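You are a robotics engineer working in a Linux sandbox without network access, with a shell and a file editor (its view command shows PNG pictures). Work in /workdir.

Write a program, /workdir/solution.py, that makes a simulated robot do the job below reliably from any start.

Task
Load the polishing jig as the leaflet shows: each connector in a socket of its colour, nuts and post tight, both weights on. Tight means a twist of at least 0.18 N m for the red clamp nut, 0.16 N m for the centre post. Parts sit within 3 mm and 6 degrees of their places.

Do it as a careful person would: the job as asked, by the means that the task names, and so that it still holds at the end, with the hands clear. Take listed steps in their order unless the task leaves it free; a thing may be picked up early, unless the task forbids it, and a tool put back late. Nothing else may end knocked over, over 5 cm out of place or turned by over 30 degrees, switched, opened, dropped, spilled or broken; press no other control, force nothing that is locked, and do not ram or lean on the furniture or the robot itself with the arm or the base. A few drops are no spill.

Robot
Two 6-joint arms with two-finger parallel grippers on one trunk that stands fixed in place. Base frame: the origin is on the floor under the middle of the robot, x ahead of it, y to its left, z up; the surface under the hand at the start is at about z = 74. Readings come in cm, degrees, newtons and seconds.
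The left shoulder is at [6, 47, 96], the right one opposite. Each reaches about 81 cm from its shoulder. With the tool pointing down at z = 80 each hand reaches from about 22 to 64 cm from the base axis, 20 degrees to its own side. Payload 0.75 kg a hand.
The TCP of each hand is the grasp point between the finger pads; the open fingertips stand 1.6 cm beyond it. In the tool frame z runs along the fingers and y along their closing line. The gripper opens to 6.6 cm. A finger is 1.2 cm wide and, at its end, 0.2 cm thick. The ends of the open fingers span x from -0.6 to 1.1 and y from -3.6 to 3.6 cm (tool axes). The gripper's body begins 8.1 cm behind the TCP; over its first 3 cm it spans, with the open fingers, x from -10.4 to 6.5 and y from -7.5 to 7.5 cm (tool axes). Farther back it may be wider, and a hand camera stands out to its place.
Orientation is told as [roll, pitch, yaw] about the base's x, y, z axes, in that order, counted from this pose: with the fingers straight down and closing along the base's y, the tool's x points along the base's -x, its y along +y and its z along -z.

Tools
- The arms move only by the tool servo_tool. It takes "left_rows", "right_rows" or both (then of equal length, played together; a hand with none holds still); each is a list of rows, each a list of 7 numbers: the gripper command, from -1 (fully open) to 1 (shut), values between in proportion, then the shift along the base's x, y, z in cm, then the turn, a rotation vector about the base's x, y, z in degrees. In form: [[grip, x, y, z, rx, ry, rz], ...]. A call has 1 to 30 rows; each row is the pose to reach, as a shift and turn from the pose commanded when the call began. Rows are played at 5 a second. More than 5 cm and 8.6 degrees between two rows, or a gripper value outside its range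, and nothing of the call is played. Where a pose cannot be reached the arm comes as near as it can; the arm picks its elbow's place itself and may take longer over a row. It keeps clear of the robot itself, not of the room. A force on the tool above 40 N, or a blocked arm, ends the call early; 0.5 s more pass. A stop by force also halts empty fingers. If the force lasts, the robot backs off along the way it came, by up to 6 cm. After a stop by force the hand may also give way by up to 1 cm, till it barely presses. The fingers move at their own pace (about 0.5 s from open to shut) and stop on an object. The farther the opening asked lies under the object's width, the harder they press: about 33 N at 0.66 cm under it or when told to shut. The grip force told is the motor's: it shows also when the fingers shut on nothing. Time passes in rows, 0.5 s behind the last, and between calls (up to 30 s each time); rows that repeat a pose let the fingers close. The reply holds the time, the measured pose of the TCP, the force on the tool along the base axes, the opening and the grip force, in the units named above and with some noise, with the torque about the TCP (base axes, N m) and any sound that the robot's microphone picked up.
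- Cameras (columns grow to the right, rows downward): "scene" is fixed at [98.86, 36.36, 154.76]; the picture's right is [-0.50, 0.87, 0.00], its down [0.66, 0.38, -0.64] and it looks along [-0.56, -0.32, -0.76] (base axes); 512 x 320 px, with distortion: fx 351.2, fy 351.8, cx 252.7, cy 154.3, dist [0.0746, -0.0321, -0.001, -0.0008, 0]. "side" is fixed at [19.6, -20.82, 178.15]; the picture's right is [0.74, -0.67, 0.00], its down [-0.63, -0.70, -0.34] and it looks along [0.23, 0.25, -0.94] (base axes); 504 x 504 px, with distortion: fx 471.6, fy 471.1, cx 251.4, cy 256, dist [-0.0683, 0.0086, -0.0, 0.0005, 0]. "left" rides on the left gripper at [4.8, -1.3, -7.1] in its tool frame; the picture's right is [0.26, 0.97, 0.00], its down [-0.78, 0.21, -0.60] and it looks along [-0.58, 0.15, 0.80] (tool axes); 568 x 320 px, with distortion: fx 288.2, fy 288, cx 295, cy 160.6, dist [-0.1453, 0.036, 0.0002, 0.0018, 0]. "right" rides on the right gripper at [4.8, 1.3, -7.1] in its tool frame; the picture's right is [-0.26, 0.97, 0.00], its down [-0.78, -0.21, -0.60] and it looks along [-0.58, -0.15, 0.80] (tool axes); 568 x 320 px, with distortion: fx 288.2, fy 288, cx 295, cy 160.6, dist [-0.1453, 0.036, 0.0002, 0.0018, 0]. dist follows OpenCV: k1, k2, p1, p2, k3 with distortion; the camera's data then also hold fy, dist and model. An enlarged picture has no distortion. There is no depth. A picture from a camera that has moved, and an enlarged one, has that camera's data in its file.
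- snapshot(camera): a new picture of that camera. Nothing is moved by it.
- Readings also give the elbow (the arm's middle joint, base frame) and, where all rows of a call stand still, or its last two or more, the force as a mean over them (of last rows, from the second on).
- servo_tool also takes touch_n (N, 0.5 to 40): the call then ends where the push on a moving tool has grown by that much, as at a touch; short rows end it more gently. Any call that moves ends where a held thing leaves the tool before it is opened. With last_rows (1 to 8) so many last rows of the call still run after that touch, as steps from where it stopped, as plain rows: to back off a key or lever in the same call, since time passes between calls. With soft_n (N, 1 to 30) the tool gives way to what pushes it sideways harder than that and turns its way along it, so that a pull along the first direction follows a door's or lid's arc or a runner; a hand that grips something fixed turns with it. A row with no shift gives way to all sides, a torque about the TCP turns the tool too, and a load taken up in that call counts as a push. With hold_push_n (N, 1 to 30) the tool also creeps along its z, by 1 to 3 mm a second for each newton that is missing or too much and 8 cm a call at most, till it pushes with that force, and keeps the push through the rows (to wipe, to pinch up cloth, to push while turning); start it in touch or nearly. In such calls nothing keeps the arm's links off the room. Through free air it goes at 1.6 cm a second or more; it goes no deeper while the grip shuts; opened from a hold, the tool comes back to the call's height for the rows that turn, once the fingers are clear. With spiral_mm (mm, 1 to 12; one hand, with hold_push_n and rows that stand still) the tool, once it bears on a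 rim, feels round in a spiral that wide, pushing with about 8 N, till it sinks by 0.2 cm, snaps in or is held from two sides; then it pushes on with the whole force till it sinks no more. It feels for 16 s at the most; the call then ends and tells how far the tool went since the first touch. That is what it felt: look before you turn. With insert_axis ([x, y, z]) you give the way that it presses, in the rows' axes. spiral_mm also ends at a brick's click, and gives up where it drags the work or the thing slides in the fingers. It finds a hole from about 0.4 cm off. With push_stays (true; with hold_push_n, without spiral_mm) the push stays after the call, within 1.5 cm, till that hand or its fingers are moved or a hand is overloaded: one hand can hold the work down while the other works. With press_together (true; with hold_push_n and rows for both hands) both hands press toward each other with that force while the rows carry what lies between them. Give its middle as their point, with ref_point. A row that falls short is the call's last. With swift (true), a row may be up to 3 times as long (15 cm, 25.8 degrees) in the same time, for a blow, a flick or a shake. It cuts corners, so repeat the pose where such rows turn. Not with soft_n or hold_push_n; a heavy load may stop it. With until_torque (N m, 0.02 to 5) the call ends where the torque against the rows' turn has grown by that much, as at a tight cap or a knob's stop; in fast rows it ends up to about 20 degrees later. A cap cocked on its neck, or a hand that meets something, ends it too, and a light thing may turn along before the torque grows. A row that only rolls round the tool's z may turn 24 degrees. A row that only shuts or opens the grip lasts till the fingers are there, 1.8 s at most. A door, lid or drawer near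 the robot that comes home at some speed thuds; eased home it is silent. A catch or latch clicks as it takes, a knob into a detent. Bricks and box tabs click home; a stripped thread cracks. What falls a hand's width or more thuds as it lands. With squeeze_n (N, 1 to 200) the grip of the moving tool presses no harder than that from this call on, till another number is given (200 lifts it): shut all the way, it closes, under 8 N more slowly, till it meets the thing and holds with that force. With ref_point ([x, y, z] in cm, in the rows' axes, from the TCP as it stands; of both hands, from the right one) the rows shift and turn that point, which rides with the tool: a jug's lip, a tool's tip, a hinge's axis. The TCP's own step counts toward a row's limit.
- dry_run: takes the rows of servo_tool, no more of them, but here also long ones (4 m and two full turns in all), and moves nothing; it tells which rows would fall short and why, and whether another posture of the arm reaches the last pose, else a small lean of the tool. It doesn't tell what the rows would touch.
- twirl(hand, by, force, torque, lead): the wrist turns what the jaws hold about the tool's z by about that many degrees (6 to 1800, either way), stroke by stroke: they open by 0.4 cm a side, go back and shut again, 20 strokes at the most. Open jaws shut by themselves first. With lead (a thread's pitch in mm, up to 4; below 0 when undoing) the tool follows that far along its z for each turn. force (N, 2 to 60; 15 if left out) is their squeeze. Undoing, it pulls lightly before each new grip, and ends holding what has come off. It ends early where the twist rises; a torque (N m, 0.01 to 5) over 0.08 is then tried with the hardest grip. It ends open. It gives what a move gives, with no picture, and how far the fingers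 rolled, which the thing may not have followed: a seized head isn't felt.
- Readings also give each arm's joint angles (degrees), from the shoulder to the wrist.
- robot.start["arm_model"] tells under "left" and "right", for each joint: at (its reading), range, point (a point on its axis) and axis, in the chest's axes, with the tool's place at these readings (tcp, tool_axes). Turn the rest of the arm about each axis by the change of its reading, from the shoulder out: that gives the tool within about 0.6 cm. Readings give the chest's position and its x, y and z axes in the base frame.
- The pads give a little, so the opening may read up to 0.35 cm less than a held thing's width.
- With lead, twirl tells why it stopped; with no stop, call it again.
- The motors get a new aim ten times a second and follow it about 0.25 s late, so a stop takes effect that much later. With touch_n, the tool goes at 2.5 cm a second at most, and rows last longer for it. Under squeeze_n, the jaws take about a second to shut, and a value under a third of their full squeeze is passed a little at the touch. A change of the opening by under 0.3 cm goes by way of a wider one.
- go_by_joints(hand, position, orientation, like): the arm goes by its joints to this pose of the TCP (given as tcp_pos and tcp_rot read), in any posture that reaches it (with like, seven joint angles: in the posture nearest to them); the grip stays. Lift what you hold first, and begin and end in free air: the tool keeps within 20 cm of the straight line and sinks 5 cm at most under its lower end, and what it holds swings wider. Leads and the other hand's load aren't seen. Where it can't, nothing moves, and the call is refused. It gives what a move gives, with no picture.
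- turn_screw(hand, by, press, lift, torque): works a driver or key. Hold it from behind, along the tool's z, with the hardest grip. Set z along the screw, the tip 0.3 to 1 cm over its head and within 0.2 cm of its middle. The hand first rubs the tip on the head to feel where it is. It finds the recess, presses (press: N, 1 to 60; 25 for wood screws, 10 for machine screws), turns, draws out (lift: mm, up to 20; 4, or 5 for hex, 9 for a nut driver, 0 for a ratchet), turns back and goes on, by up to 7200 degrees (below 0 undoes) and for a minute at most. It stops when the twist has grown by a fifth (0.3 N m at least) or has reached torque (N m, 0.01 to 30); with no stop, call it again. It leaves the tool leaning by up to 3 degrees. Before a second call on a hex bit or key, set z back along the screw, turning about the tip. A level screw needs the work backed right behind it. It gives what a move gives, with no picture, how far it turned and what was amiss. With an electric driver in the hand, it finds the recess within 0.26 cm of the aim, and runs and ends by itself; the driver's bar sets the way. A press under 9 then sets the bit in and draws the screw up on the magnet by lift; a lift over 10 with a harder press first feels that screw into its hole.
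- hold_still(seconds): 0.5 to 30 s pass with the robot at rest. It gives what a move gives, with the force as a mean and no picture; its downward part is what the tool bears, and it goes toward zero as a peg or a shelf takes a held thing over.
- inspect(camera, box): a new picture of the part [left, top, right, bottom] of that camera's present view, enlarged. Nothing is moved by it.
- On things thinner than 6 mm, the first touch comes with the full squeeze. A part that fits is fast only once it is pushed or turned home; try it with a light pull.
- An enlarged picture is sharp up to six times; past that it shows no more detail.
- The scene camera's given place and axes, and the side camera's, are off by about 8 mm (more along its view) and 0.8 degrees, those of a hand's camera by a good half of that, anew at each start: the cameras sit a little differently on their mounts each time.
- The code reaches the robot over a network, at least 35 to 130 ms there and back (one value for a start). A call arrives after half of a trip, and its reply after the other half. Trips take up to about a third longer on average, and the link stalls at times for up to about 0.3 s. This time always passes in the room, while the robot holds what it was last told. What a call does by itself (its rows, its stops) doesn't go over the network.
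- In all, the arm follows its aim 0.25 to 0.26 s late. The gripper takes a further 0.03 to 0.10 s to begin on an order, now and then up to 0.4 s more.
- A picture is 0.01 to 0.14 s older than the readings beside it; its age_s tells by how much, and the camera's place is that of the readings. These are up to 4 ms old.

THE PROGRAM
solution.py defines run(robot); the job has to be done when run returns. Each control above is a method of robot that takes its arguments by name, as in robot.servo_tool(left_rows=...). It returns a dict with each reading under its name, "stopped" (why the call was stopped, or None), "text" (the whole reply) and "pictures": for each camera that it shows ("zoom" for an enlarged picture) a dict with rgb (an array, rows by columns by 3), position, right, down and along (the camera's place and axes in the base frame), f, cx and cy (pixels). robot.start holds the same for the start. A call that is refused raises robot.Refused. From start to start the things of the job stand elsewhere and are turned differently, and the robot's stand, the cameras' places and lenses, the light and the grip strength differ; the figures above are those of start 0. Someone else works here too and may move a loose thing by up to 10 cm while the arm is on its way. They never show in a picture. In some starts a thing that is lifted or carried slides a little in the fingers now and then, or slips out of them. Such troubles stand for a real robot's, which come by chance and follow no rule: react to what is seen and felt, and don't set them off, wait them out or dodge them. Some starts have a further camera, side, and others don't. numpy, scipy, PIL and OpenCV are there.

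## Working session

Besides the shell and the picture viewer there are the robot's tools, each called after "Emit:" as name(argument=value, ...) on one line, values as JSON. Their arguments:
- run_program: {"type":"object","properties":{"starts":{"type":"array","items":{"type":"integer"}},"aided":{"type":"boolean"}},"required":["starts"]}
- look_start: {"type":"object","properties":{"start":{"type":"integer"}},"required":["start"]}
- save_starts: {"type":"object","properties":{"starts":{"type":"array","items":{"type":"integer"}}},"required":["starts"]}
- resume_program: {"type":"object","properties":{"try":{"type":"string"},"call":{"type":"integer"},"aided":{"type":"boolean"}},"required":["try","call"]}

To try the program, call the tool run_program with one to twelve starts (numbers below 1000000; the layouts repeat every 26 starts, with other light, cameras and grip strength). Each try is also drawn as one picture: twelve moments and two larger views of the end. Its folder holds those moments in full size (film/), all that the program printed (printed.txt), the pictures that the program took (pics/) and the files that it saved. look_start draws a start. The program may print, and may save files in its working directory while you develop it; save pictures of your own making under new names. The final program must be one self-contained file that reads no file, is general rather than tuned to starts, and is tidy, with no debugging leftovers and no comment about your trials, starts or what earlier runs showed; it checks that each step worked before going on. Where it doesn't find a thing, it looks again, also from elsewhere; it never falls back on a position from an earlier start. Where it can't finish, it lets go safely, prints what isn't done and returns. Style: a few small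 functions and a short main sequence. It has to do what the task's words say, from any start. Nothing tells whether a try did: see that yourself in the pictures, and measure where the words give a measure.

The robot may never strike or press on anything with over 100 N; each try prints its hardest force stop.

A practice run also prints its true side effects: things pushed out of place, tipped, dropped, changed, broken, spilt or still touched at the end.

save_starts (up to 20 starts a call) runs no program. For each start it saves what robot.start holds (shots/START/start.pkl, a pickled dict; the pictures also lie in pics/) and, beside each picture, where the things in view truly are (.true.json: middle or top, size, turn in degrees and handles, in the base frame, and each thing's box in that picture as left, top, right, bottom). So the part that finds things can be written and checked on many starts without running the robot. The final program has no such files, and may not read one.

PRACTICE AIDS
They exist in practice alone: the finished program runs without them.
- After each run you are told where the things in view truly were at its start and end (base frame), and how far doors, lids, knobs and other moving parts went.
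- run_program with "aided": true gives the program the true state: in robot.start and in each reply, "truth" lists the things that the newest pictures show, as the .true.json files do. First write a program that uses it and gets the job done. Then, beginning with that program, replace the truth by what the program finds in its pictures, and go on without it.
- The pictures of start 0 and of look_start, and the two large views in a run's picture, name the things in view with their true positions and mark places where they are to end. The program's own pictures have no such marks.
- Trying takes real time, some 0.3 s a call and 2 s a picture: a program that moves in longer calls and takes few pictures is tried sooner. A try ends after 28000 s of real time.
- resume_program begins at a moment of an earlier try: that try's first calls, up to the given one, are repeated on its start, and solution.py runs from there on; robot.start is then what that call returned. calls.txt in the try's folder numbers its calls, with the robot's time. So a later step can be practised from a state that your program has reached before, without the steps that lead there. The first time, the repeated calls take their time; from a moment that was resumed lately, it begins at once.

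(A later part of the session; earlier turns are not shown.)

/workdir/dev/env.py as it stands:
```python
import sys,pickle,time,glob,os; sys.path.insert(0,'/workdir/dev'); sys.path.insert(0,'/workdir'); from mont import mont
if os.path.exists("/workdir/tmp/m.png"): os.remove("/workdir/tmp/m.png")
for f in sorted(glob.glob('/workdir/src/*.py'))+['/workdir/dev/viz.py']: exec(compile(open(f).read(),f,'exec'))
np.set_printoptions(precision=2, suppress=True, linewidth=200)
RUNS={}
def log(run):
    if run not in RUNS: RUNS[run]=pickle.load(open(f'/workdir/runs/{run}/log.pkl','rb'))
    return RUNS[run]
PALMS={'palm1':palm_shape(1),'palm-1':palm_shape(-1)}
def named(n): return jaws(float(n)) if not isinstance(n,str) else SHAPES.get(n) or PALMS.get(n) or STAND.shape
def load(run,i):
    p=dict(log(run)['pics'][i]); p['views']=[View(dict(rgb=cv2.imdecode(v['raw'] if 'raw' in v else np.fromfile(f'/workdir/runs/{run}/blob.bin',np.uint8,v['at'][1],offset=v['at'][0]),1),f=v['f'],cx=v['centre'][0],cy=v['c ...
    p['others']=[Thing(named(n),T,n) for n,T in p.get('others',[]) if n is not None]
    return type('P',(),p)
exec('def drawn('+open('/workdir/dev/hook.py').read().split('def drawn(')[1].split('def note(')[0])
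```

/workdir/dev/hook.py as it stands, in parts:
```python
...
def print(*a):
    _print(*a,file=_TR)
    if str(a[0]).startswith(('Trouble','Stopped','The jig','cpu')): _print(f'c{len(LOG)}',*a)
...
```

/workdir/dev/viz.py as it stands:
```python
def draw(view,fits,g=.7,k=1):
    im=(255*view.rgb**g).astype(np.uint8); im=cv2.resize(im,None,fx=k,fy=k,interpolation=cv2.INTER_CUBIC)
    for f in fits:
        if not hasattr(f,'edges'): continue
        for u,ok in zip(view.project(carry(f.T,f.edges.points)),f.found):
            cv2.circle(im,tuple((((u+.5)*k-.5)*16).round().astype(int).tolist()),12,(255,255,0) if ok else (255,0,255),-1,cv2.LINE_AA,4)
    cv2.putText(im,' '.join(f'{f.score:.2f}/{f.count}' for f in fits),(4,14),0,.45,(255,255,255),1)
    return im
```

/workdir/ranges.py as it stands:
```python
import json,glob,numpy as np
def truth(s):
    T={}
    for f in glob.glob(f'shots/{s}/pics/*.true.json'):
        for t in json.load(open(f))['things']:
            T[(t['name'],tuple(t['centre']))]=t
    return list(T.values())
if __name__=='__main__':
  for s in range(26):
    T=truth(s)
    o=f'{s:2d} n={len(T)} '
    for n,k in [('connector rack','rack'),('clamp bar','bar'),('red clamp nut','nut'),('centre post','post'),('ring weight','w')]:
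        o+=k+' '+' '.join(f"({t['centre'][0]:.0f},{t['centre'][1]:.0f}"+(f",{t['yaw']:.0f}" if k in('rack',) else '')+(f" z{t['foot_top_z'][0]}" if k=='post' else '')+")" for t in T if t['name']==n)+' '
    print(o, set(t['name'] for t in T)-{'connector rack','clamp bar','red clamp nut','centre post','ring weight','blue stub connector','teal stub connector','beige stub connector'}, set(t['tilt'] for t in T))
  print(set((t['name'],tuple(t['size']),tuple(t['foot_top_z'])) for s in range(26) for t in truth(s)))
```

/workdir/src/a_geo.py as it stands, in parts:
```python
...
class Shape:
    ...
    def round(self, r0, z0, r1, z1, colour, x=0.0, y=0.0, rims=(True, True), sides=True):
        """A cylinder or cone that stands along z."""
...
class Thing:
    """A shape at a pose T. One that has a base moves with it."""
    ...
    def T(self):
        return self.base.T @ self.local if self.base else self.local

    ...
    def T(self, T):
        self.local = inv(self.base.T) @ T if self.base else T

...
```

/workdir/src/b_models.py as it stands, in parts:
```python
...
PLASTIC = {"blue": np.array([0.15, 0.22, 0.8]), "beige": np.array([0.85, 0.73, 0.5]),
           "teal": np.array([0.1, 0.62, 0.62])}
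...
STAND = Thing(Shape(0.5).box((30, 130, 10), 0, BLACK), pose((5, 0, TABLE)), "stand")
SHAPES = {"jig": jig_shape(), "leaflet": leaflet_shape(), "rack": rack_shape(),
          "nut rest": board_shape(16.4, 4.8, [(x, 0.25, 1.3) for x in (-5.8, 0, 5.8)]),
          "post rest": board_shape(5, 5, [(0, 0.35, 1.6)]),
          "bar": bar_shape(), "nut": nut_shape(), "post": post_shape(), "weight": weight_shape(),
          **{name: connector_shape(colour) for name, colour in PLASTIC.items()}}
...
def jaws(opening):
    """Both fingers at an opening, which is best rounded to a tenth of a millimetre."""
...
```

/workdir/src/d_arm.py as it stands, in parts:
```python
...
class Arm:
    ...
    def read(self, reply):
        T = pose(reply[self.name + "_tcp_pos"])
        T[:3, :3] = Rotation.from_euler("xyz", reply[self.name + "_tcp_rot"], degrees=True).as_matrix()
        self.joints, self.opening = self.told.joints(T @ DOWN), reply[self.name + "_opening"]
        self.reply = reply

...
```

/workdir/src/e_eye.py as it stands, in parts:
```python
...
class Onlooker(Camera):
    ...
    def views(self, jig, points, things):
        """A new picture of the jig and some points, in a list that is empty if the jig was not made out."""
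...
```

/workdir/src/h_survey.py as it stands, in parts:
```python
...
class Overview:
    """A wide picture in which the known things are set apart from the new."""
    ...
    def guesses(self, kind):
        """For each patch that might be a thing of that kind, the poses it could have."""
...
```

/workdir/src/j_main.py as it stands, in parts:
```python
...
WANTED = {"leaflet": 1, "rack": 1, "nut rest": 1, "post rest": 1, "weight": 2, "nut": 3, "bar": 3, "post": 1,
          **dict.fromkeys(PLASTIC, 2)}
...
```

```bash
cd /workdir; cat > tmp/t11.py <<'E'
exec(open('/workdir/dev/env.py').read())
from ranges import truth
for run in sys.argv[1:]:
    P=log(run)['pics']; s=int(run.split('start')[1])%26
    try: d=pickle.load(open(f'runs/{run}/state_survey.pkl','rb')); th=[STAND if k=='stand' else Thing(SHAPES[k],T,k) for k,T,b in d['things']]
    except: th=[STAND]
    base=[t for t in th if t.kind in('stand','jig','leaflet','rack') or t.kind in PLASTIC]
    print(run,[(t.kind,t.T[:2,3].round().tolist()) for t in th if t not in base])
    for i,p in enumerate(P):
        if p.get('shape')=='overview':
            q=load(run,i)
            eye=type('E',(),dict(view=lambda s,pts=None:q.views[0],body=lambda s:[Thing(jaws(round(q.opening,2)),q.tool)]))()
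            t=time.time(); o=Overview(eye,base); out=[]
            for k in WANTED:
                for g in o.guesses(k): out.append(f'{k}{g[0][:2,3].round().astype(int).tolist()}')
            o=Overview(eye,[STAND]); out+=[f'JIG{g[0][:2,3].round().tolist()}' for g in o.guesses('jig')]
            print(' ',i,*out,f'{time.time()-t:.1f}s')
E
python3 tmp/t11.py 027_start1 027_start9 027_start3 2>&1 | cut -c1-330
```

```text
027_start1 [('nut', [63.0, -5.0]), ('bar', [68.0, 27.0]), ('bar', [62.0, 12.0]), ('bar', [28.0, 2.0]), ('nut rest', [44.0, -22.0]), ('weight', [32.0, -29.0]), ('nut', [52.0, -30.0]), ('nut', [38.0, -17.0]), ('post rest', [52.0, -17.0]), ('weight', [49.0, -36.0])]
  0 post rest[56, -16] bar[66, 13] bar[60, 8] post[66, 15] blue[59, 3] beige[54, 6] beige[48, 24] teal[51, -1] JIG[53.0, 2.0] 0.3s
  2 bar[66, 13] bar[60, 8] post[66, 15] blue[59, 3] beige[54, 6] teal[51, -1] JIG[53.0, 2.0] 0.2s
  9 nut rest[42, -22] post rest[50, -16] weight[32, -29] nut[60, -6] nut[37, -18] bar[63, 25] post[62, 25] post[40, -6] blue[53, 4] beige[45, 4] teal[49, -3] teal[45, -1] JIG[48.0, 1.0] 0.3s
  11 nut rest[43, -22] post rest[52, -16] nut[51, -29] nut[38, -18] post[32, -25] post[51, -28] blue[53, 1] blue[53, 5] 0.3s
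  13 nut rest[44, -22] post rest[52, -16] weight[49, -36] weight[33, -29] nut[52, -29] nut[38, -18] post[65, 4] post[52, -29] post[66, 4] blue[53, 4] 0.2s
  14 nut rest[43, -20] post rest[52, -14] weight[49, -34] weight[32, -27] nut[38, -15] nut[51, -28] bar[68, 33] bar[62, 16] bar[47, 14] bar[53, 0] bar[27, 7] post[62, 29] post[48, 37] post[61, 9] post[66, 33] post[50, 41] post[69, 26] post[42, 36] post[62, 14] post[55, 14] post[63, -3] post[26, 5] post[51, -27] blue[55, 11] beig
  21 nut[62, -5] bar[68, 27] bar[62, 12] bar[28, 2] post[63, -5] post[63, 14] post[29, 4] JIG[50.0, 1.0] 0.2s
  24 nut[62, -5] bar[62, 12] bar[28, 2] post[62, -6] post[63, 13] post[29, 4] JIG[50.0, 1.0] 0.2s
  25 nut[63, -6] bar[68, 27] post[66, 26] post[63, -6] beige[51, 6] beige[48, 4] teal[51, -3] JIG[50.0, 2.0] 0.2s
  27 nut[62, -5] bar[68, 27] bar[62, 12] bar[28, 2] post[63, -5] post[63, 14] post[29, 4] JIG[50.0, 1.0] 0.2s
  39 nut[63, -6] bar[68, 27] post[66, 26] post[63, -5] beige[51, 6] beige[48, 4] teal[51, -3] 0.3s
  40 nut rest[43, -22] weight[49, -36] weight[32, -28] nut[51, -30] nut[63, -6] bar[62, 12] post[65, -11] post[63, -5] post[63, 14] post[29, 4] JIG[50.0, 2.0] 0.3s
  55 nut[63, -5] bar[68, 27] bar[62, 12] post[66, 26] post[63, -5] 0.3s
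  56 weight[32, -28] nut[51, -30] nut[38, -18] bar[62, 12] bar[28, 3] post[65, -11] post[63, -5] post[62, 14] post[29, 4] 0.2s
  67 bar[62, 12] post[62, 14] 0.2s
  68 nut rest[43, -22] nut[38, -18] bar[68, 27] bar[62, 12] bar[28, 2] post[66, 26] post[62, 10] post[27, 1] 0.3s
  69 nut rest[43, -22] post rest[52, -17] weight[32, -29] nut[62, -6] nut[38, -18] bar[68, 27] bar[62, 12] post[66, 26] post[62, 10] post[63, -6] JIG[50.0, 1.0] 0.2s
  71 nut rest[43, -22] post rest[52, -16] nut[51, -30] nut[38, -18] bar[62, 12] post[32, -25] post[51, -29] teal[51, -2] teal[48, 0] 0.2s
  73 nut rest[44, -22] post rest[52, -17] weight[49, -36] weight[33, -29] nut[63, -5] nut[38, -18] nut[52, -30] bar[68, 26] bar[62, 12] bar[28, 2] post[39, -7] post[66, 26] post[62, 10] post[63, -6] post[40, -5] post[27, 0] JIG[50.0, 1.0] 0.2s
  77 post rest[52, -17] weight[49, -36] nut[52, -30] nut[63, -5] 0.2s
  78 nut rest[43, -22] post rest[52, -17] weight[49, -36] weight[33, -29] nut[63, -6] nut[38, -18] nut[51, -30] bar[68, 27] bar[62, 11] bar[28, 2] post[66, 26] post[62, 10] post[63, -6] post[40, -4] post[27, 0] post[52, -30] JIG[50.0, 1.0] 0.2s
  79 weight[49, -36] nut[52, -30] 0.2s
  80 nut rest[43, -22] post rest[52, -16] weight[49, -36] nut[51, -30] nut[62, -6] nut[38, -18] bar[28, 2] post[51, -30] 0.2s
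  179 bar[62, 12] bar[28, 2] post[63, 14] post[29, 4] beige[52, 5] beige[49, 2] JIG[50.0, 1.0] 0.2s
  181 bar[68, 27] post[66, 26] 0.2s
  182 nut rest[43, -22] post rest[52, -16] weight[32, -28] nut[63, -6] bar[62, 12] bar[28, 2] post[65, -11] post[63, -5] post[63, 14] post[29, 4] 0.2s
  185 nut[63, -5] bar[68, 27] bar[62, 12] post[66, 26] post[63, -5] 0.3s
  186 weight[32, -28] nut[63, -5] nut[38, -18] nut[54, -8] bar[62, 12] bar[28, 3] post[65, -10] post[63, -5] post[63, 14] post[29, 4] 0.2s
  189 bar[62, 12] post[62, 14] 0.2s
  190 nut rest[43, -22] nut[55, 5] nut[38, -18] bar[68, 27] bar[28, 2] post[66, 26] post[27, 0] beige[49, 4] 0.3s
  191 nut rest[43, -22] post rest[52, -17] weight[32, -29] nut[62, -6] nut[55, 10] nut[39, -18] bar[68, 27] bar[62, 12] post[66, 26] post[62, 10] post[55, 13] teal[49, 1] JIG[50.0, 2.0] 0.3s
  192 nut rest[43, -22] post rest[52, -16] weight[49, -36] nut[38, -18] bar[62, 12] post[32, -25] teal[51, -2] teal[47, 0] 0.3s
  194 nut rest[44, -22] post rest[52, -17] weight[49, -36] weight[33, -29] nut[53, 16] nut[63, -6] nut[38, -18] bar[68, 27] bar[62, 11] bar[28, 2] post[51, 12] post[39, -7] post[66, 26] post[53, 18] post[62, 10] post[64, -6] post[40, -5] post[27, 1] JIG[51.0, 2.0] 0.3s
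  197 post rest[53, -16] weight[49, -36] nut[63, -6] 0.3s
  198 nut rest[44, -22] post rest[52, -17] weight[49, -36] weight[33, -29] nut[38, -18] bar[68, 26] bar[62, 11] bar[28, 2] post[52, 14] post[60, -11] post[66, 26] post[54, 19] post[62, 9] post[63, -6] post[40, -5] post[27, 0] JIG[51.0, 1.0] 0.2s
  199 weight[49, -36] 0.2s
  200 nut rest[43, -22] post rest[52, -16] weight[49, -36] nut[62, -5] nut[38, -17] bar[28, 2] 0.2s
027_start9 []
  0 leaflet[62, -7] rack[36, 15] nut[75, -26] nut[72, -16] nut[72, -11] nut[52, 7] bar[56, 19] post[56, 20] post[53, 7] blue[51, -10] blue[37, 11] blue[35, 15] beige[67, -10] beige[65, 10] beige[47, -4] beige[39, 17] beige[33, 12] 0.2s
  2 leaflet[63, -6] rack[36, 15] nut[76, -26] nut[73, -15] nut[73, -11] nut[53, 8] bar[57, 20] post[57, 21] post[53, 7] blue[52, -10] blue[37, 11] blue[35, 16] beige[68, -9] beige[66, 11] beige[48, -4] beige[45, -6] beige[40, 18] beige[34, 13] 0.2s
  3 nut[74, -12] bar[60, 18] bar[51, 25] bar[72, -17] post[60, 16] post[50, 24] blue[36, 15] beige[70, -11] beige[41, 17] teal[69, -15] teal[70, -17] 0.2s
  4 leaflet[74, -16] nut[67, -43] nut[61, -1] bar[36, -23] bar[65, 15] bar[54, 22] post[69, -48] post[64, -6] post[65, -41] post[34, -23] post[61, 0] post[64, 17] post[55, 24] blue[60, -25] blue[59, -20] blue[41, 3] blue[39, 9] beige[81, -27] beige[51, -20] beige[54, -17] beige[37, 4] beige[44, 11] teal[51, -27] teal[40, 13] JIG
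  6 nut[57, 4] bar[52, 24] post[50, 23] post[57, 5] beige[71, -4] 0.2s
  7 nut[68, -9] bar[41, -30] bar[71, 10] bar[59, 19] post[71, -13] post[71, 5] post[38, -30] post[67, -7] post[71, 12] post[61, 20] blue[66, -30] blue[46, -3] blue[43, 4] beige[41, 0] beige[48, 7] teal[44, 9] 0.2s
  8 bar[62, 17] bar[52, 24] post[61, 19] post[50, 23] beige[71, 7] 0.2s
  9 leaflet[63, -8] rack[36, 15] post rest[49, -24] nut[53, 7] bar[57, 18] bar[49, 26] bar[32, -8] post[58, 17] post[48, 24] post[30, -7] blue[35, 16] blue[37, 12] beige[66, 10] beige[40, 18] beige[34, 13] teal[36, 20] 0.2s
027_start3 [('post rest', [59.0, -14.0]), ('nut', [64.0, -8.0]), ('nut', [58.0, -9.0]), ('nut', [43.0, 6.0]), ('bar', [70.0, 28.0]), ('bar', [39.0, 33.0]), ('bar', [65.0, 40.0]), ('nut rest', [51.0, -21.0]), ('weight', [68.0, -33.0]), ('weight', [49.0, -38.0]), ('post', [57.0, -43.0])]
  0 nut rest[70, -18] post rest[55, -15] nut[58, -8] nut[54, -8] nut[39, 5] bar[36, 33] post[59, 7] post[44, 6] post[38, 15] post[60, -8] post[66, 16] post[47, 10] post[39, 6] post[37, 26] post[34, 33] blue[58, 1] blue[40, 21] beige[50, 5] beige[40, 17] teal[51, 0] teal[39, 24] JIG[53.0, 3.0] 0.3s
  2 post rest[55, -15] nut[59, -8] nut[54, -9] nut[40, 5] bar[65, 27] bar[37, 32] post[44, 6] post[39, 14] post[60, -8] post[66, 15] post[63, 27] post[47, 10] post[37, 25] post[35, 32] blue[58, 0] blue[40, 20] beige[51, 4] beige[41, 17] teal[51, -1] teal[39, 24] JIG[53.0, 3.0] 0.3s
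  9 post rest[59, -16] weight[50, -40] bar[66, 27] post[55, -10] post[65, 27] post[56, -9] JIG[55.0, 2.0] 0.2s
  11 post rest[59, -16] weight[50, -40] bar[67, 26] post[55, -10] post[65, 27] post[57, -9] JIG[55.0, 2.0] 0.3s
  18 post rest[59, -15] nut[64, -8] nut[58, -9] nut[43, 6] bar[69, 28] bar[39, 33] post[69, -11] post[63, -9] post[68, 29] post[42, 6] post[37, 32] JIG[56.0, 3.0] 0.3s
  21 post rest[59, -15] nut[63, -8] nut[58, -9] nut[42, 6] bar[69, 28] bar[39, 33] post[69, -11] post[63, -8] post[68, 29] post[42, 6] post[37, 32] JIG[56.0, 3.0] 0.3s
  23 post rest[59, -15] nut[63, -8] nut[58, -9] nut[42, 6] bar[70, 28] bar[39, 33] post[63, -8] post[68, 29] post[42, 6] post[37, 32] JIG[57.0, 3.0] 0.3s
  51 nut[63, -8] nut[58, -9] bar[65, 40] bar[70, 28] bar[39, 33] post[64, 41] post[68, 29] post[63, -8] post[58, -8] teal[55, 0] 0.3s
  53 nut rest[50, -20] nut[64, -8] nut[58, -9] nut[42, 5] bar[39, 33] post[67, -13] post[64, -8] post[42, 6] post[37, 32] JIG[56.0, 4.0] 0.3s
  57 bar[65, 40] bar[70, 28] post[64, 41] post[67, 29] 0.3s
  58 nut rest[50, -19] nut[63, -8] nut[42, 6] bar[69, 28] bar[39, 33] post[45, 0] post[64, -10] post[42, 6] post[67, 29] post[37, 32] 0.2s
  59 bar[65, 40] bar[39, 33] post[64, 41] post[37, 32] 0.2s
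  60 nut[43, 6] bar[65, 40] bar[70, 28] post[64, 41] post[68, 29] JIG[56.0, 4.0] 0.2s
  61 post rest[59, -15] bar[70, 28] post[55, -9] post[68, 29] post[58, -8] JIG[57.0, 3.0] 0.3s
  62 nut rest[51, -20] post rest[59, -15] weight[68, -33] teal[58, -1] teal[55, 1] 0.3s
  63 nut rest[51, -21] post rest[59, -15] nut[43, 5] nut[63, -8] bar[39, 33] post[41, 1] post[56, -11] post[56, -43] post[68, 40] post[68, 29] post[38, 33] post[42, 5] post[58, -9] post[57, -43] beige[49, -39] JIG[57.0, 2.0] 0.3s
  66 nut rest[51, -20] weight[68, -33] weight[49, -38] nut[58, -9] post[56, -42] post[63, -50] post[56, -43] teal[58, 0] 0.2s
```

Emit:
run_program(starts=[0,1,2,3,5,7,9,11,14,17,23,25], aided=true)

```text
start 0: the program ran to its end; ended at 2122 s after 1378 calls; force stops 0; side effects: none; picture: runs/028_start0/film.png
truly, at the start (base frame, cm): blue stub connector middle [44.1, 27.7, 76.9], turned -92.0 degrees; blue stub connector middle [48.0, 24.0, 76.9], turned -92.0 degrees; clamp bar middle [26.8, 18.7, 74.4], turned -125.0 degrees; beige stub connector middle [44.0, 24.1, 76.9], turned -92.0 degrees; beige stub connector middle [48.2, 31.2, 76.9], turned -92.0 degrees; clamp bar middle [62.1, 34.4, 74.4], turned -115.0 degrees; teal stub connector middle [44.2, 31.3, 76.9], turned -92.0 degrees; teal stub connector middle [48.1, 27.6, 76.9], turned -92.0 degrees; clamp bar middle [59.2, 19.3, 74.4], turned 163.0 degrees; ring weight middle [61.5, -21.2, 74.7], turned -85.0 degrees; ring weight middle [53.3, -37.1, 74.7], turned 66.0 degrees; red clamp nut middle [61.9, -4.7, 75.4], turned 28.0 degrees; red clamp nut middle [43.1, -34.7, 75.4], turned -76.0 degrees; red clamp nut middle [55.7, -9.3, 75.4], turned -154.0 degrees; centre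 post middle [34.7, -21.3, 79.8], turned -75.0 degrees; connector rack middle [46.1, 27.7, 74.7], turned -92.0 degrees
truly, at the end (base frame, cm): blue stub connector middle [54.8, 0.1, 78.5], turned 89.0 degrees; blue stub connector middle [54.9, 3.8, 78.5], turned -91.0 degrees; clamp bar middle [54.9, 2.0, 79.1], turned -92.0 degrees; beige stub connector middle [50.9, 6.2, 78.5], turned 29.0 degrees; beige stub connector middle [47.5, 4.4, 78.5], turned 29.0 degrees; clamp bar middle [49.1, -1.3, 79.1], turned 150.0 degrees; teal stub connector middle [47.4, -0.3, 78.5], turned -31.0 degrees; teal stub connector middle [50.7, -2.3, 78.5], turned -31.0 degrees; clamp bar middle [49.3, 5.3, 79.1], turned -151.0 degrees; ring weight middle [51.1, 2.0, 86.1], turned -72.0 degrees; ring weight middle [51.0, 2.1, 84.7], turned 41.0 degrees; red clamp nut middle [49.0, -1.3, 80.9], turned 60.0 degrees; red clamp nut middle [54.8, 1.9, 80.9], turned -130.0 degrees; red clamp nut middle [49.2, 5.3, 80.9], turned 167.0 degrees; centre post middle [51.0, 2.0, 82.0], turned -133.0 degrees; connector rack middle [46.5, 27.7, 74.7], turned -91.0 degrees
c1331 Trouble with the upper weight: the part is not where it was.
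c1373 The jig is loaded.
c1378 cpu 123 pics 387

start 1: the program ran to its end; ended at 2202 s after 1362 calls; force stops 0; side effects: none; picture: runs/028_start1/film.png
truly, at the start (base frame, cm): blue stub connector middle [45.3, 26.6, 76.9], turned -90.0 degrees; blue stub connector middle [49.3, 23.0, 76.9], turned -90.0 degrees; clamp bar middle [29.0, 2.5, 74.4], turned -115.0 degrees; beige stub connector middle [45.3, 23.0, 76.9], turned -90.0 degrees; beige stub connector middle [49.2, 30.2, 76.9], turned -90.0 degrees; clamp bar middle [68.3, 27.6, 74.4], turned 21.0 degrees; teal stub connector middle [45.2, 30.2, 76.9], turned -90.0 degrees; teal stub connector middle [49.3, 26.6, 76.9], turned -90.0 degrees; clamp bar middle [62.8, 12.4, 74.4], turned 86.0 degrees; ring weight middle [33.4, -28.6, 74.7], turned 5.0 degrees; ring weight middle [50.2, -35.8, 74.7], turned -98.0 degrees; red clamp nut middle [63.7, -4.9, 75.4], turned 2.0 degrees; red clamp nut middle [52.6, -29.2, 75.4], turned -73.0 degrees; red clamp nut middle [39.2, -17.2, 75.4], turned -38.0 degrees; centre post middle [40.5, -4.2, 79.8], turned -179.0 degrees; connector rack middle [47.3, 26.6, 74.7], turned -90.0 degrees
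truly, at the end (base frame, cm): blue stub connector middle [54.8, 0.1, 78.5], turned -91.0 degrees; blue stub connector middle [54.9, 3.8, 78.5], turned -91.0 degrees; clamp bar middle [54.9, 2.0, 79.1], turned -92.0 degrees; beige stub connector middle [50.8, 6.2, 78.5], turned 29.0 degrees; beige stub connector middle [47.5, 4.4, 78.5], turned 29.0 degrees; clamp bar middle [49.2, 5.3, 79.1], turned 30.0 degrees; teal stub connector middle [47.4, -0.3, 78.5], turned -31.0 degrees; teal stub connector middle [50.7, -2.3, 78.5], turned -31.0 degrees; clamp bar middle [49.0, -1.3, 79.1], turned 150.0 degrees; ring weight middle [51.0, 2.1, 86.1], turned -55.0 degrees; ring weight middle [51.0, 2.1, 84.7], turned -143.0 degrees; red clamp nut middle [49.0, -1.3, 80.9], turned 18.0 degrees; red clamp nut middle [49.2, 5.3, 80.9], turned -110.0 degrees; red clamp nut middle [54.8, 1.9, 80.9], turned -131.0 degrees; centre post middle [51.0, 2.0, 82.0], turned -154.0 degrees; connector rack middle [47.9, 26.4, 74.7], turned -90.0 degrees
c1359 The jig is loaded.
c1362 cpu 142 pics 366

start 2: the program ran to its end; ended at 2399 s after 1511 calls; force stops 0; side effects: none; picture: runs/028_start2/film.png
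truly, at the start (base frame, cm): blue stub connector middle [43.7, 32.4, 76.9], turned -127.0 degrees; blue stub connector middle [44.7, 27.1, 76.9], turned -127.0 degrees; clamp bar middle [59.8, 21.9, 74.4], turned -35.0 degrees; beige stub connector middle [41.5, 29.5, 76.9], turned -127.0 degrees; beige stub connector middle [49.0, 32.8, 76.9], turned -127.0 degrees; clamp bar middle [72.4, 40.2, 74.4], turned -13.0 degrees; teal stub connector middle [45.8, 35.2, 76.9], turned -127.0 degrees; teal stub connector middle [46.9, 30.0, 76.9], turned -127.0 degrees; clamp bar middle [61.2, 35.7, 74.4], turned 31.0 degrees; ring weight middle [36.5, -0.9, 74.7], turned 123.0 degrees; ring weight middle [61.1, -11.7, 74.7], turned 65.0 degrees; red clamp nut middle [33.5, -22.8, 75.4], turned 165.0 degrees; red clamp nut middle [33.8, 15.1, 75.4], turned -177.0 degrees; red clamp nut middle [53.6, -22.0, 75.4], turned 55.0 degrees; centre post middle [39.2, 17.6, 79.8], turned -62.0 degrees; jig plate middle [51.0, 7.0, 77.5], turned -90.0 degrees
truly, at the end (base frame, cm): blue stub connector middle [54.8, 5.1, 78.5], turned 89.0 degrees; blue stub connector middle [54.9, 8.8, 78.5], turned -91.0 degrees; clamp bar middle [49.1, 10.4, 79.1], turned 31.0 degrees; beige stub connector middle [47.5, 9.4, 78.5], turned -150.0 degrees; beige stub connector middle [50.8, 11.3, 78.5], turned -151.0 degrees; clamp bar middle [49.1, 3.8, 79.1], turned -30.0 degrees; teal stub connector middle [47.4, 4.7, 78.5], turned -31.0 degrees; teal stub connector middle [50.7, 2.8, 78.5], turned -31.0 degrees; clamp bar middle [54.9, 7.0, 79.1], turned -91.0 degrees; ring weight middle [51.1, 7.0, 84.7], turned 115.0 degrees; ring weight middle [51.1, 7.1, 86.1], turned 62.0 degrees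; red clamp nut middle [49.0, 3.7, 80.9], turned -48.0 degrees; red clamp nut middle [54.8, 6.9, 80.9], turned 83.0 degrees; red clamp nut middle [49.2, 10.3, 80.9], turned -20.0 degrees; centre post middle [51.0, 7.0, 82.0], turned -141.0 degrees; connector rack middle [45.8, 31.1, 74.7], turned -127.0 degrees
c997 Trouble with the nut at the beige connectors: it did not get tight.
c1114 Trouble with the nut at the teal connectors: the part is not where it was.
c1506 The jig is loaded.
c1511 cpu 189 pics 389

start 3: the program ran to its end; ended at 1573 s after 1040 calls; force stops 0; side effects: none; picture: runs/028_start3/film.png
truly, at the start (base frame, cm): blue stub connector middle [41.8, 20.0, 76.9], turned -77.0 degrees; blue stub connector middle [46.5, 17.4, 76.9], turned -77.0 degrees; clamp bar middle [65.0, 38.8, 74.4], turned -33.0 degrees; beige stub connector middle [42.6, 16.5, 76.9], turned -77.0 degrees; beige stub connector middle [44.9, 24.4, 76.9], turned -77.0 degrees; clamp bar middle [69.1, 27.1, 74.4], turned -9.0 degrees; teal stub connector middle [41.0, 23.5, 76.9], turned -77.0 degrees; teal stub connector middle [45.7, 20.9, 76.9], turned -77.0 degrees; clamp bar middle [38.7, 31.8, 74.4], turned -169.0 degrees; ring weight middle [67.1, -34.6, 74.7], turned 143.0 degrees; ring weight middle [47.6, -39.6, 74.7], turned 2.0 degrees; red clamp nut middle [41.8, 4.8, 75.4], turned -64.0 degrees; red clamp nut middle [57.1, -9.8, 75.4], turned -64.0 degrees; red clamp nut middle [62.5, -9.1, 75.4], turned -78.0 degrees; centre post middle [55.1, -43.9, 79.8], turned -111.0 degrees; connector rack middle [43.7, 20.4, 74.7], turned -77.0 degrees
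truly, at the end (base frame, cm): blue stub connector middle [59.8, 0.1, 78.5], turned -90.0 degrees; blue stub connector middle [59.8, 3.9, 78.5], turned -89.0 degrees; clamp bar middle [54.0, 5.3, 79.1], turned -149.0 degrees; beige stub connector middle [55.7, 6.2, 78.5], turned -151.0 degrees; beige stub connector middle [52.4, 4.3, 78.5], turned 30.0 degrees; clamp bar middle [54.1, -1.3, 79.1], turned -30.0 degrees; teal stub connector middle [55.7, -2.2, 78.5], turned -29.0 degrees; teal stub connector middle [52.4, -0.3, 78.5], turned -30.0 degrees; clamp bar middle [59.8, 2.0, 79.1], turned -90.0 degrees; ring weight middle [67.1, -34.6, 74.7], turned 143.0 degrees; ring weight middle [47.6, -39.6, 74.7], turned 2.0 degrees; red clamp nut middle [59.8, 2.0, 80.9], turned -118.0 degrees; red clamp nut middle [57.8, 1.4, 77.3], turned 127.0 degrees; red clamp nut middle [69.7, -10.1, 75.4], turned -94.0 degrees; centre post middle [55.1, -43.9, 79.8], turned -111.0 degrees; connector rack middle [44.5, 19.8, 74.7], turned -76.0 degrees
c983 Trouble with the nut at the beige connectors: it slipped out.
c1014 Trouble with the nut at the beige connectors: the fingers missed it.
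c1032 Trouble with the nut at the beige connectors: no way to reach it.
c1034 Trouble with the nut at the beige connectors: no way to reach it.
c1036 Trouble with the nut at the beige connectors: no way to reach it.
c1038 Trouble with the nut at the beige connectors: no way to reach it.
c1040 Trouble with the nut at the beige connectors: no way to reach it.
c1040 Stopped by dev
c1040 cpu 181 pics 338

start 5: the program ran to its end; ended at 2268 s after 1572 calls; force stops 0; side effects: none; picture: runs/028_start5/film.png
truly, at the start (base frame, cm): blue stub connector middle [48.8, 28.3, 76.9], turned -84.0 degrees; blue stub connector middle [53.1, 25.2, 76.9], turned -84.0 degrees; clamp bar middle [51.1, 16.1, 74.4], turned -73.0 degrees; beige stub connector middle [49.2, 24.8, 76.9], turned -84.0 degrees; beige stub connector middle [52.4, 32.3, 76.9], turned -84.0 degrees; clamp bar middle [42.0, 16.4, 74.4], turned -17.0 degrees; teal stub connector middle [48.4, 31.9, 76.9], turned -84.0 degrees; teal stub connector middle [52.8, 28.8, 76.9], turned -84.0 degrees; clamp bar middle [63.4, -7.5, 74.4], turned 77.0 degrees; ring weight middle [62.4, -29.8, 74.7], turned -124.0 degrees; ring weight middle [51.7, -34.1, 74.7], turned -160.0 degrees; red clamp nut middle [38.2, -28.2, 75.4], turned 120.0 degrees; red clamp nut middle [63.0, -40.3, 75.4], turned 129.0 degrees; red clamp nut middle [73.2, -21.1, 75.4], turned -167.0 degrees; centre post middle [37.4, 0.7, 79.8], turned 112.0 degrees; connector rack middle [50.8, 28.6, 74.7], turned -84.0 degrees
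truly, at the end (base frame, cm): blue stub connector middle [54.9, 3.8, 78.5], turned -91.0 degrees; blue stub connector middle [54.8, 0.1, 78.5], turned -91.0 degrees; clamp bar middle [54.9, 1.9, 79.1], turned -91.0 degrees; beige stub connector middle [50.8, 6.2, 78.5], turned 29.0 degrees; beige stub connector middle [47.5, 4.4, 78.5], turned -152.0 degrees; clamp bar middle [49.2, 5.3, 79.1], turned 29.0 degrees; teal stub connector middle [47.4, -0.3, 78.5], turned -30.0 degrees; teal stub connector middle [50.7, -2.2, 78.5], turned -31.0 degrees; clamp bar middle [49.1, -1.3, 79.1], turned 152.0 degrees; ring weight middle [51.1, 2.0, 86.1], turned -118.0 degrees; ring weight middle [51.1, 2.0, 84.7], turned 170.0 degrees; red clamp nut middle [49.2, 5.3, 80.9], turned -152.0 degrees; red clamp nut middle [54.8, 1.9, 80.9], turned 122.0 degrees; red clamp nut middle [49.0, -1.3, 80.9], turned -135.0 degrees; centre post middle [51.0, 2.0, 82.0], turned 81.0 degrees; connector rack middle [51.1, 28.5, 74.7], turned -83.0 degrees
c1567 The jig is loaded.
c1572 cpu 152 pics 417

start 7: the program ran to its end; ended at 2636 s after 1587 calls; force stops 0; side effects: none; picture: runs/028_start7/film.png
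truly, at the start (base frame, cm): blue stub connector middle [45.9, 24.6, 76.9], turned -70.0 degrees; blue stub connector middle [50.9, 22.5, 76.9], turned -70.0 degrees; clamp bar middle [66.5, 26.7, 74.4], turned -176.0 degrees; beige stub connector middle [47.2, 21.2, 76.9], turned -70.0 degrees; beige stub connector middle [48.5, 29.3, 76.9], turned -70.0 degrees; clamp bar middle [65.2, 10.1, 74.4], turned -16.0 degrees; teal stub connector middle [44.7, 28.0, 76.9], turned -70.0 degrees; teal stub connector middle [49.7, 25.9, 76.9], turned -70.0 degrees; clamp bar middle [40.2, 1.1, 74.4], turned -73.0 degrees; ring weight middle [61.0, -12.8, 74.7], turned -147.0 degrees; ring weight middle [55.3, -23.9, 74.7], turned -88.0 degrees; red clamp nut middle [48.4, -26.4, 75.4], turned 167.0 degrees; red clamp nut middle [33.5, -27.3, 76.0], turned 180.0 degrees; red clamp nut middle [33.4, -9.1, 75.4], turned -170.0 degrees; centre post middle [58.4, -34.5, 79.8], turned -146.0 degrees; connector rack middle [47.8, 25.3, 74.7], turned -70.0 degrees
truly, at the end (base frame, cm): blue stub connector middle [54.7, 0.0, 78.5], turned -91.0 degrees; blue stub connector middle [54.8, 3.8, 78.5], turned -91.0 degrees; clamp bar middle [54.8, 1.9, 79.1], turned 89.0 degrees; beige stub connector middle [47.5, 4.4, 78.5], turned 29.0 degrees; beige stub connector middle [50.8, 6.3, 78.5], turned 29.0 degrees; clamp bar middle [49.1, -1.3, 79.1], turned -30.0 degrees; teal stub connector middle [50.7, -2.2, 78.5], turned 149.0 degrees; teal stub connector middle [47.4, -0.3, 78.5], turned -31.0 degrees; clamp bar middle [49.1, 5.3, 79.1], turned 30.0 degrees; ring weight middle [61.0, -12.8, 74.7], turned -147.0 degrees; ring weight middle [55.3, -23.9, 74.7], turned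 -88.0 degrees; red clamp nut middle [49.0, -1.3, 80.9], turned -144.0 degrees; red clamp nut middle [49.2, 5.3, 80.9], turned 104.0 degrees; red clamp nut middle [54.8, 1.9, 80.9], turned -151.0 degrees; centre post middle [51.0, 2.0, 82.0], turned -40.0 degrees; post rest middle [53.5, -16.0, 74.8], turned -90.0 degrees
c1212 Trouble with the centre post: the part is not where it was.
c1410 Trouble with the lower weight: the part is not where it was.
c1445 Trouble with the lower weight: the part is not where it was.
c1480 Trouble with the lower weight: the part is not where it was.
c1515 Trouble with the lower weight: the part is not where it was.
c1552 Trouble with the lower weight: the part is not where it was.
c1587 Trouble with the lower weight: the part is not where it was.
c1587 Stopped by dev
c1587 cpu 155 pics 428

start 9: the program ran to its end; ended at 2238 s after 1502 calls; force stops 0; side effects: none; picture: runs/028_start9/film.png
truly, at the start (base frame, cm): blue stub connector middle [38.5, 16.1, 76.9], turned -114.0 degrees; blue stub connector middle [40.7, 11.2, 76.9], turned -114.0 degrees; clamp bar middle [54.7, 26.4, 74.4], turned -135.0 degrees; beige stub connector middle [37.1, 12.8, 76.9], turned -114.0 degrees; beige stub connector middle [43.6, 17.8, 76.9], turned -114.0 degrees; clamp bar middle [35.4, -8.9, 74.4], turned -21.0 degrees; teal stub connector middle [39.9, 19.4, 76.9], turned -114.0 degrees; teal stub connector middle [42.2, 14.5, 76.9], turned -114.0 degrees; clamp bar middle [64.5, 19.0, 74.4], turned -82.0 degrees; ring weight middle [57.9, -37.2, 74.7], turned -90.0 degrees; ring weight middle [64.9, -46.3, 74.7], turned -149.0 degrees; red clamp nut middle [59.8, -24.4, 75.4], turned -173.0 degrees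; red clamp nut middle [59.0, 6.4, 75.4], turned -162.0 degrees; red clamp nut middle [57.7, -49.6, 75.4], turned -99.0 degrees; centre post middle [63.9, -8.7, 79.8], turned 58.0 degrees; connector rack middle [40.3, 15.3, 74.7], turned -114.0 degrees
truly, at the end (base frame, cm): blue stub connector middle [54.8, -6.2, 78.5], turned -91.0 degrees; blue stub connector middle [54.8, -9.9, 78.5], turned -91.0 degrees; clamp bar middle [49.2, -4.7, 79.1], turned -151.0 degrees; beige stub connector middle [50.8, -3.8, 78.5], turned -150.0 degrees; beige stub connector middle [47.5, -5.6, 78.5], turned -151.0 degrees; clamp bar middle [54.8, -8.0, 79.1], turned 90.0 degrees; teal stub connector middle [47.4, -10.3, 78.5], turned 149.0 degrees; teal stub connector middle [50.7, -12.2, 78.5], turned -31.0 degrees; clamp bar middle [49.1, -11.2, 79.1], turned -31.0 degrees; ring weight middle [51.0, -8.0, 84.7], turned -83.0 degrees; ring weight middle [51.0, -7.9, 86.1], turned -118.0 degrees; red clamp nut middle [49.2, -4.7, 80.9], turned 162.0 degrees; red clamp nut middle [49.1, -11.3, 80.9], turned -166.0 degrees; red clamp nut middle [54.8, -8.1, 80.9], turned -111.0 degrees; centre post middle [51.0, -8.0, 82.0], turned 124.0 degrees; nut board middle [44.5, -31.5, 74.6], turned -90.0 degrees
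c1499 The jig is loaded.
c1502 cpu 146 pics 394

start 11: the program ran to its end; ended at 1593 s after 954 calls; force stops 0; side effects: none; picture: runs/028_start11/film.png
truly, at the start (base frame, cm): blue stub connector middle [47.1, 13.7, 76.9], turned -104.0 degrees; blue stub connector middle [50.1, 9.2, 76.9], turned -104.0 degrees; clamp bar middle [67.2, 21.4, 74.4], turned 74.0 degrees; beige stub connector middle [46.2, 10.2, 76.9], turned -104.0 degrees; beige stub connector middle [51.8, 16.2, 76.9], turned -104.0 degrees; clamp bar middle [31.9, 12.4, 74.4], turned -12.0 degrees; teal stub connector middle [47.9, 17.2, 76.9], turned -104.0 degrees; teal stub connector middle [51.0, 12.7, 76.9], turned -104.0 degrees; clamp bar middle [60.9, -21.3, 74.4], turned 156.0 degrees; ring weight middle [52.8, -38.4, 74.7], turned 160.0 degrees; ring weight middle [70.0, -50.2, 74.7], turned 148.0 degrees; red clamp nut middle [62.3, 3.9, 75.4], turned -12.0 degrees; red clamp nut middle [62.0, -29.6, 75.4], turned -66.0 degrees; red clamp nut middle [61.2, -1.3, 75.4], turned 156.0 degrees; centre post middle [58.5, 8.8, 79.8], turned 171.0 degrees; nut board middle [44.5, -31.5, 74.6], turned -90.0 degrees
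truly, at the end (base frame, cm): blue stub connector middle [54.9, -6.2, 78.5], turned -91.0 degrees; blue stub connector middle [54.8, -9.9, 78.5], turned -91.0 degrees; clamp bar middle [49.1, -11.3, 79.1], turned 147.0 degrees; beige stub connector middle [50.8, -3.7, 78.5], turned -151.0 degrees; beige stub connector middle [47.5, -5.6, 78.5], turned -151.0 degrees; clamp bar middle [49.2, -4.6, 79.1], turned 29.0 degrees; teal stub connector middle [47.4, -10.3, 78.5], turned 149.0 degrees; teal stub connector middle [50.7, -12.3, 78.5], turned 149.0 degrees; clamp bar middle [54.9, -8.1, 79.1], turned -90.0 degrees; ring weight middle [52.8, -38.4, 74.7], turned 160.0 degrees; ring weight middle [70.0, -50.2, 74.7], turned 148.0 degrees; red clamp nut middle [49.2, -4.7, 80.9], turned -54.0 degrees; red clamp nut middle [54.8, -8.1, 80.9], turned -88.0 degrees; red clamp nut middle [61.6, -8.6, 75.3], turned -176.0 degrees; centre post middle [32.4, 0.1, 79.8], turned 98.0 degrees; nut board middle [44.5, -31.5, 74.6], turned -90.0 degrees
c163 Trouble with a blue connector: the part is not where it was.
c182 Trouble with a blue connector: the fingers missed it.
c942 Trouble with the nut at the teal connectors: no way to reach it.
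c948 Trouble with the nut at the teal connectors: no way to reach it.
c950 Trouble with the nut at the teal connectors: no way to reach it.
c952 Trouble with the nut at the teal connectors: no way to reach it.
c954 Trouble with the nut at the teal connectors: no way to reach it.
c954 Stopped by dev
c954 cpu 169 pics 307

start 14: the program ran to its end; ended at 1964 s after 1251 calls; force stops 0; side effects: none; picture: runs/028_start14/film.png
truly, at the start (base frame, cm): blue stub connector middle [42.7, 24.5, 76.9], turned -96.0 degrees; blue stub connector middle [46.3, 20.5, 76.9], turned -96.0 degrees; clamp bar middle [59.8, 32.8, 74.4], turned 0.0 degrees; beige stub connector middle [42.3, 20.9, 76.9], turned -96.0 degrees; beige stub connector middle [47.0, 27.7, 76.9], turned -96.0 degrees; clamp bar middle [63.1, 6.5, 74.4], turned -102.0 degrees; teal stub connector middle [43.1, 28.1, 76.9], turned -96.0 degrees; teal stub connector middle [46.7, 24.1, 76.9], turned -96.0 degrees; clamp bar middle [62.9, -10.7, 74.4], turned -28.0 degrees; ring weight middle [32.2, -27.1, 74.7], turned -84.0 degrees; ring weight middle [31.5, 3.5, 74.7], turned 103.0 degrees; red clamp nut middle [45.2, -9.4, 75.4], turned 10.0 degrees; red clamp nut middle [56.7, -9.8, 75.4], turned -65.0 degrees; red clamp nut middle [38.2, -21.2, 75.4], turned -17.0 degrees; centre post middle [61.9, -16.6, 79.8], turned -16.0 degrees; nut board middle [44.5, -21.5, 74.6], turned -90.0 degrees
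truly, at the end (base frame, cm): blue stub connector middle [54.8, 0.1, 78.5], turned -91.0 degrees; blue stub connector middle [54.9, 3.8, 78.5], turned -91.0 degrees; clamp bar middle [54.9, 1.9, 79.1], turned -91.0 degrees; beige stub connector middle [50.8, 6.2, 78.5], turned 29.0 degrees; beige stub connector middle [47.5, 4.4, 78.5], turned 29.0 degrees; clamp bar middle [49.1, -1.2, 79.1], turned -30.0 degrees; teal stub connector middle [47.4, -0.2, 78.5], turned -31.0 degrees; teal stub connector middle [50.7, -2.2, 78.5], turned -31.0 degrees; clamp bar middle [49.2, 5.3, 79.1], turned 29.0 degrees; ring weight middle [51.0, 2.1, 86.1], turned -143.0 degrees; ring weight middle [51.1, 2.0, 84.7], turned 174.0 degrees; red clamp nut middle [49.2, 5.3, 80.9], turned 37.0 degrees; red clamp nut middle [49.0, -1.3, 80.9], turned -74.0 degrees; red clamp nut middle [54.8, 1.9, 80.9], turned -89.0 degrees; centre post middle [51.0, 2.0, 82.0], turned 36.0 degrees; connector rack middle [45.0, 24.2, 74.7], turned -95.0 degrees
c1246 The jig is loaded.
c1251 cpu 139 pics 354

start 17: the program ran to its end; ended at 961 s after 635 calls; force stops 0; side effects: none; picture: runs/028_start17/film.png
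truly, at the start (base frame, cm): blue stub connector middle [52.1, 19.9, 76.9], turned -96.0 degrees; blue stub connector middle [55.7, 15.9, 76.9], turned -96.0 degrees; clamp bar middle [62.0, 18.4, 74.4], turned -96.0 degrees; beige stub connector middle [51.7, 16.3, 76.9], turned -96.0 degrees; beige stub connector middle [56.4, 23.0, 76.9], turned -96.0 degrees; clamp bar middle [42.5, 16.6, 74.4], turned -1.0 degrees; teal stub connector middle [52.4, 23.5, 76.9], turned -96.0 degrees; teal stub connector middle [56.1, 19.5, 76.9], turned -96.0 degrees; clamp bar middle [49.5, 35.1, 74.4], turned -114.0 degrees; ring weight middle [39.3, -12.7, 74.7], turned -149.0 degrees; ring weight middle [40.0, -25.8, 74.7], turned -24.0 degrees; red clamp nut middle [55.6, -42.1, 75.4], turned -82.0 degrees; red clamp nut middle [65.5, -15.5, 75.4], turned 8.0 degrees; red clamp nut middle [55.1, -21.3, 75.8], turned -148.0 degrees; centre post middle [41.2, 0.3, 79.8], turned -71.0 degrees; nut board middle [49.6, -24.4, 74.6], turned -96.0 degrees
truly, at the end (base frame, cm): blue stub connector middle [59.8, -4.8, 78.5], turned -90.0 degrees; blue stub connector middle [59.8, -1.1, 78.5], turned -89.0 degrees; clamp bar middle [29.9, 18.0, 74.4], turned -178.0 degrees; beige stub connector middle [55.7, 1.3, 78.5], turned -150.0 degrees; beige stub connector middle [52.4, -0.7, 78.5], turned -150.0 degrees; clamp bar middle [36.3, -4.6, 74.4], turned 1.0 degrees; teal stub connector middle [52.5, -5.3, 78.5], turned 150.0 degrees; teal stub connector middle [55.8, -7.2, 78.5], turned 150.0 degrees; clamp bar middle [31.6, 1.4, 74.4], turned -178.0 degrees; ring weight middle [39.3, -12.7, 74.7], turned -149.0 degrees; ring weight middle [40.0, -25.8, 74.7], turned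 -24.0 degrees; red clamp nut middle [55.6, -42.1, 75.4], turned -82.0 degrees; red clamp nut middle [65.5, -15.5, 75.4], turned 8.0 degrees; red clamp nut middle [55.1, -21.3, 75.8], turned -148.0 degrees; centre post middle [41.2, 0.3, 79.8], turned -71.0 degrees; nut board middle [49.6, -24.4, 74.6], turned -96.0 degrees
c485 Trouble with the bar on the blue connectors: the arm was stopped in row 7 (left hand): the held thing left the tool; the commanded pose is now the measured one.
c502 Trouble with the bar on the blue connectors: the part is not where it was.
c546 Trouble with the bar on the blue connectors: it slipped out.
c589 Trouble with the bar on the blue connectors: the arm was stopped in row 8 (left hand): the held thing left the tool; the commanded pose is now the measured one.
c626 Trouble with the bar on the blue connectors: no way to reach it.
c633 Trouble with the bar on the blue connectors: no way to reach it.
c635 Trouble with the bar on the blue connectors: no way to reach it.
c635 Stopped by dev
c635 cpu 154 pics 230

start 23: the program ran to its end; ended at 3606 s after 2216 calls; force stops 0; side effects: none; picture: runs/028_start23/film.png
truly, at the start (base frame, cm): blue stub connector middle [50.5, 23.9, 76.9], turned -93.0 degrees; blue stub connector middle [54.2, 20.1, 76.9], turned -93.0 degrees; clamp bar middle [39.3, 4.8, 74.4], turned 137.0 degrees; beige stub connector middle [50.3, 20.3, 76.9], turned -93.0 degrees; beige stub connector middle [54.7, 27.2, 76.9], turned -93.0 degrees; clamp bar middle [61.1, 36.4, 74.4], turned 160.0 degrees; teal stub connector middle [50.7, 27.5, 76.9], turned -93.0 degrees; teal stub connector middle [54.5, 23.7, 76.9], turned -93.0 degrees; clamp bar middle [36.0, 10.9, 74.4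], turned -22.0 degrees; ring weight middle [59.4, -23.9, 74.7], turned -127.0 degrees; ring weight middle [70.6, -21.3, 74.7], turned -139.0 degrees; red clamp nut middle [36.7, -8.2, 75.4], turned 91.0 degrees; red clamp nut middle [35.1, -27.0, 75.4], turned -18.0 degrees; red clamp nut middle [55.0, -12.6, 75.7], turned 169.0 degrees; centre post middle [38.2, -16.1, 79.8], turned 145.0 degrees; connector rack middle [52.5, 23.8, 74.7], turned -93.0 degrees
truly, at the end (base frame, cm): blue stub connector middle [59.8, 0.1, 78.5], turned 90.0 degrees; blue stub connector middle [59.8, 3.9, 78.5], turned -90.0 degrees; clamp bar middle [54.1, 5.4, 79.1], turned 33.0 degrees; beige stub connector middle [52.4, 4.4, 78.5], turned -151.0 degrees; beige stub connector middle [55.7, 6.3, 78.5], turned -150.0 degrees; clamp bar middle [54.1, -1.3, 79.1], turned 151.0 degrees; teal stub connector middle [52.4, -0.3, 78.5], turned -30.0 degrees; teal stub connector middle [55.7, -2.2, 78.5], turned -30.0 degrees; clamp bar middle [59.8, 2.1, 79.1], turned 90.0 degrees; ring weight middle [59.4, -23.9, 74.7], turned -127.0 degrees; ring weight middle [70.6, -21.3, 74.7], turned -139.0 degrees; red clamp nut middle [59.8, 2.0, 80.9], turned 70.0 degrees; red clamp nut middle [54.1, 5.3, 80.9], turned -89.0 degrees; red clamp nut middle [54.1, -1.3, 80.9], turned 118.0 degrees; centre post middle [56.0, 2.0, 82.5], turned 173.0 degrees; connector rack middle [52.7, 23.6, 74.7], turned -92.0 degrees
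c1040 Trouble with the nut at the teal connectors: the part is not where it was.
c1354 Trouble with the centre post: it would not go on.
c1589 Trouble with the centre post: the arm was stopped in row 30 (left hand): the held thing left the tool; the commanded pose is now the measured one.
c1748 Trouble with the centre post: no such part was found.
c1905 Trouble with the centre post: no such part was found.
c2060 Trouble with the centre post: no such part was found.
c2216 Trouble with the centre post: no such part was found.
c2216 Stopped by dev
c2216 cpu 256 pics 742

start 25: the program ran to its end; ended at 2645 s after 1786 calls; force stops 0; side effects: none; picture: runs/028_start25/film.png
truly, at the start (base frame, cm): blue stub connector middle [38.5, 21.6, 76.9], turned -89.0 degrees; blue stub connector middle [42.6, 18.1, 76.9], turned -89.0 degrees; clamp bar middle [62.5, 30.9, 74.4], turned 121.0 degrees; beige stub connector middle [38.6, 18.0, 76.9], turned -89.0 degrees; beige stub connector middle [42.4, 25.3, 76.9], turned -89.0 degrees; clamp bar middle [36.8, -1.1, 74.4], turned -61.0 degrees; teal stub connector middle [38.4, 25.2, 76.9], turned -89.0 degrees; teal stub connector middle [42.5, 21.7, 76.9], turned -89.0 degrees; clamp bar middle [31.1, 28.0, 74.4], turned 138.0 degrees; ring weight middle [62.4, -5.6, 74.7], turned 77.0 degrees; ring weight middle [69.3, -30.9, 74.7], turned 23.0 degrees; red clamp nut middle [62.9, 2.5, 75.4], turned 76.0 degrees; red clamp nut middle [41.2, -20.8, 76.0], turned 13.0 degrees; red clamp nut middle [59.9, -14.5, 75.4], turned 27.0 degrees; centre post middle [60.8, -24.9, 79.8], turned 60.0 degrees; jig plate middle [51.0, 2.0, 77.5], turned -90.0 degrees
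truly, at the end (base frame, cm): blue stub connector middle [54.8, 0.1, 78.5], turned -91.0 degrees; blue stub connector middle [54.8, 3.8, 78.5], turned -91.0 degrees; clamp bar middle [54.8, 2.0, 79.1], turned 89.0 degrees; beige stub connector middle [47.5, 4.4, 78.5], turned 29.0 degrees; beige stub connector middle [50.8, 6.2, 78.5], turned 29.0 degrees; clamp bar middle [49.2, 5.3, 79.1], turned 30.0 degrees; teal stub connector middle [47.5, -0.3, 78.5], turned 149.0 degrees; teal stub connector middle [50.7, -2.2, 78.5], turned -31.0 degrees; clamp bar middle [49.1, -1.2, 79.1], turned -30.0 degrees; ring weight middle [51.1, 2.0, 86.1], turned 62.0 degrees; ring weight middle [51.1, 2.0, 84.7], turned 68.0 degrees; red clamp nut middle [49.1, -1.3, 80.9], turned 103.0 degrees; red clamp nut middle [54.8, 1.9, 80.9], turned 68.0 degrees; red clamp nut middle [49.2, 5.3, 80.9], turned 75.0 degrees; centre post middle [51.0, 2.0, 82.0], turned 147.0 degrees; nut board middle [43.1, -26.4, 74.6], turned -94.0 degrees
c661 Trouble with a teal connector: it would not go on.
c1681 Trouble with the lower weight: the part is not where it was.
c1694 Trouble with the lower weight: the part is not where it was.
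c1781 The jig is loaded.
c1786 cpu 179 pics 494
```

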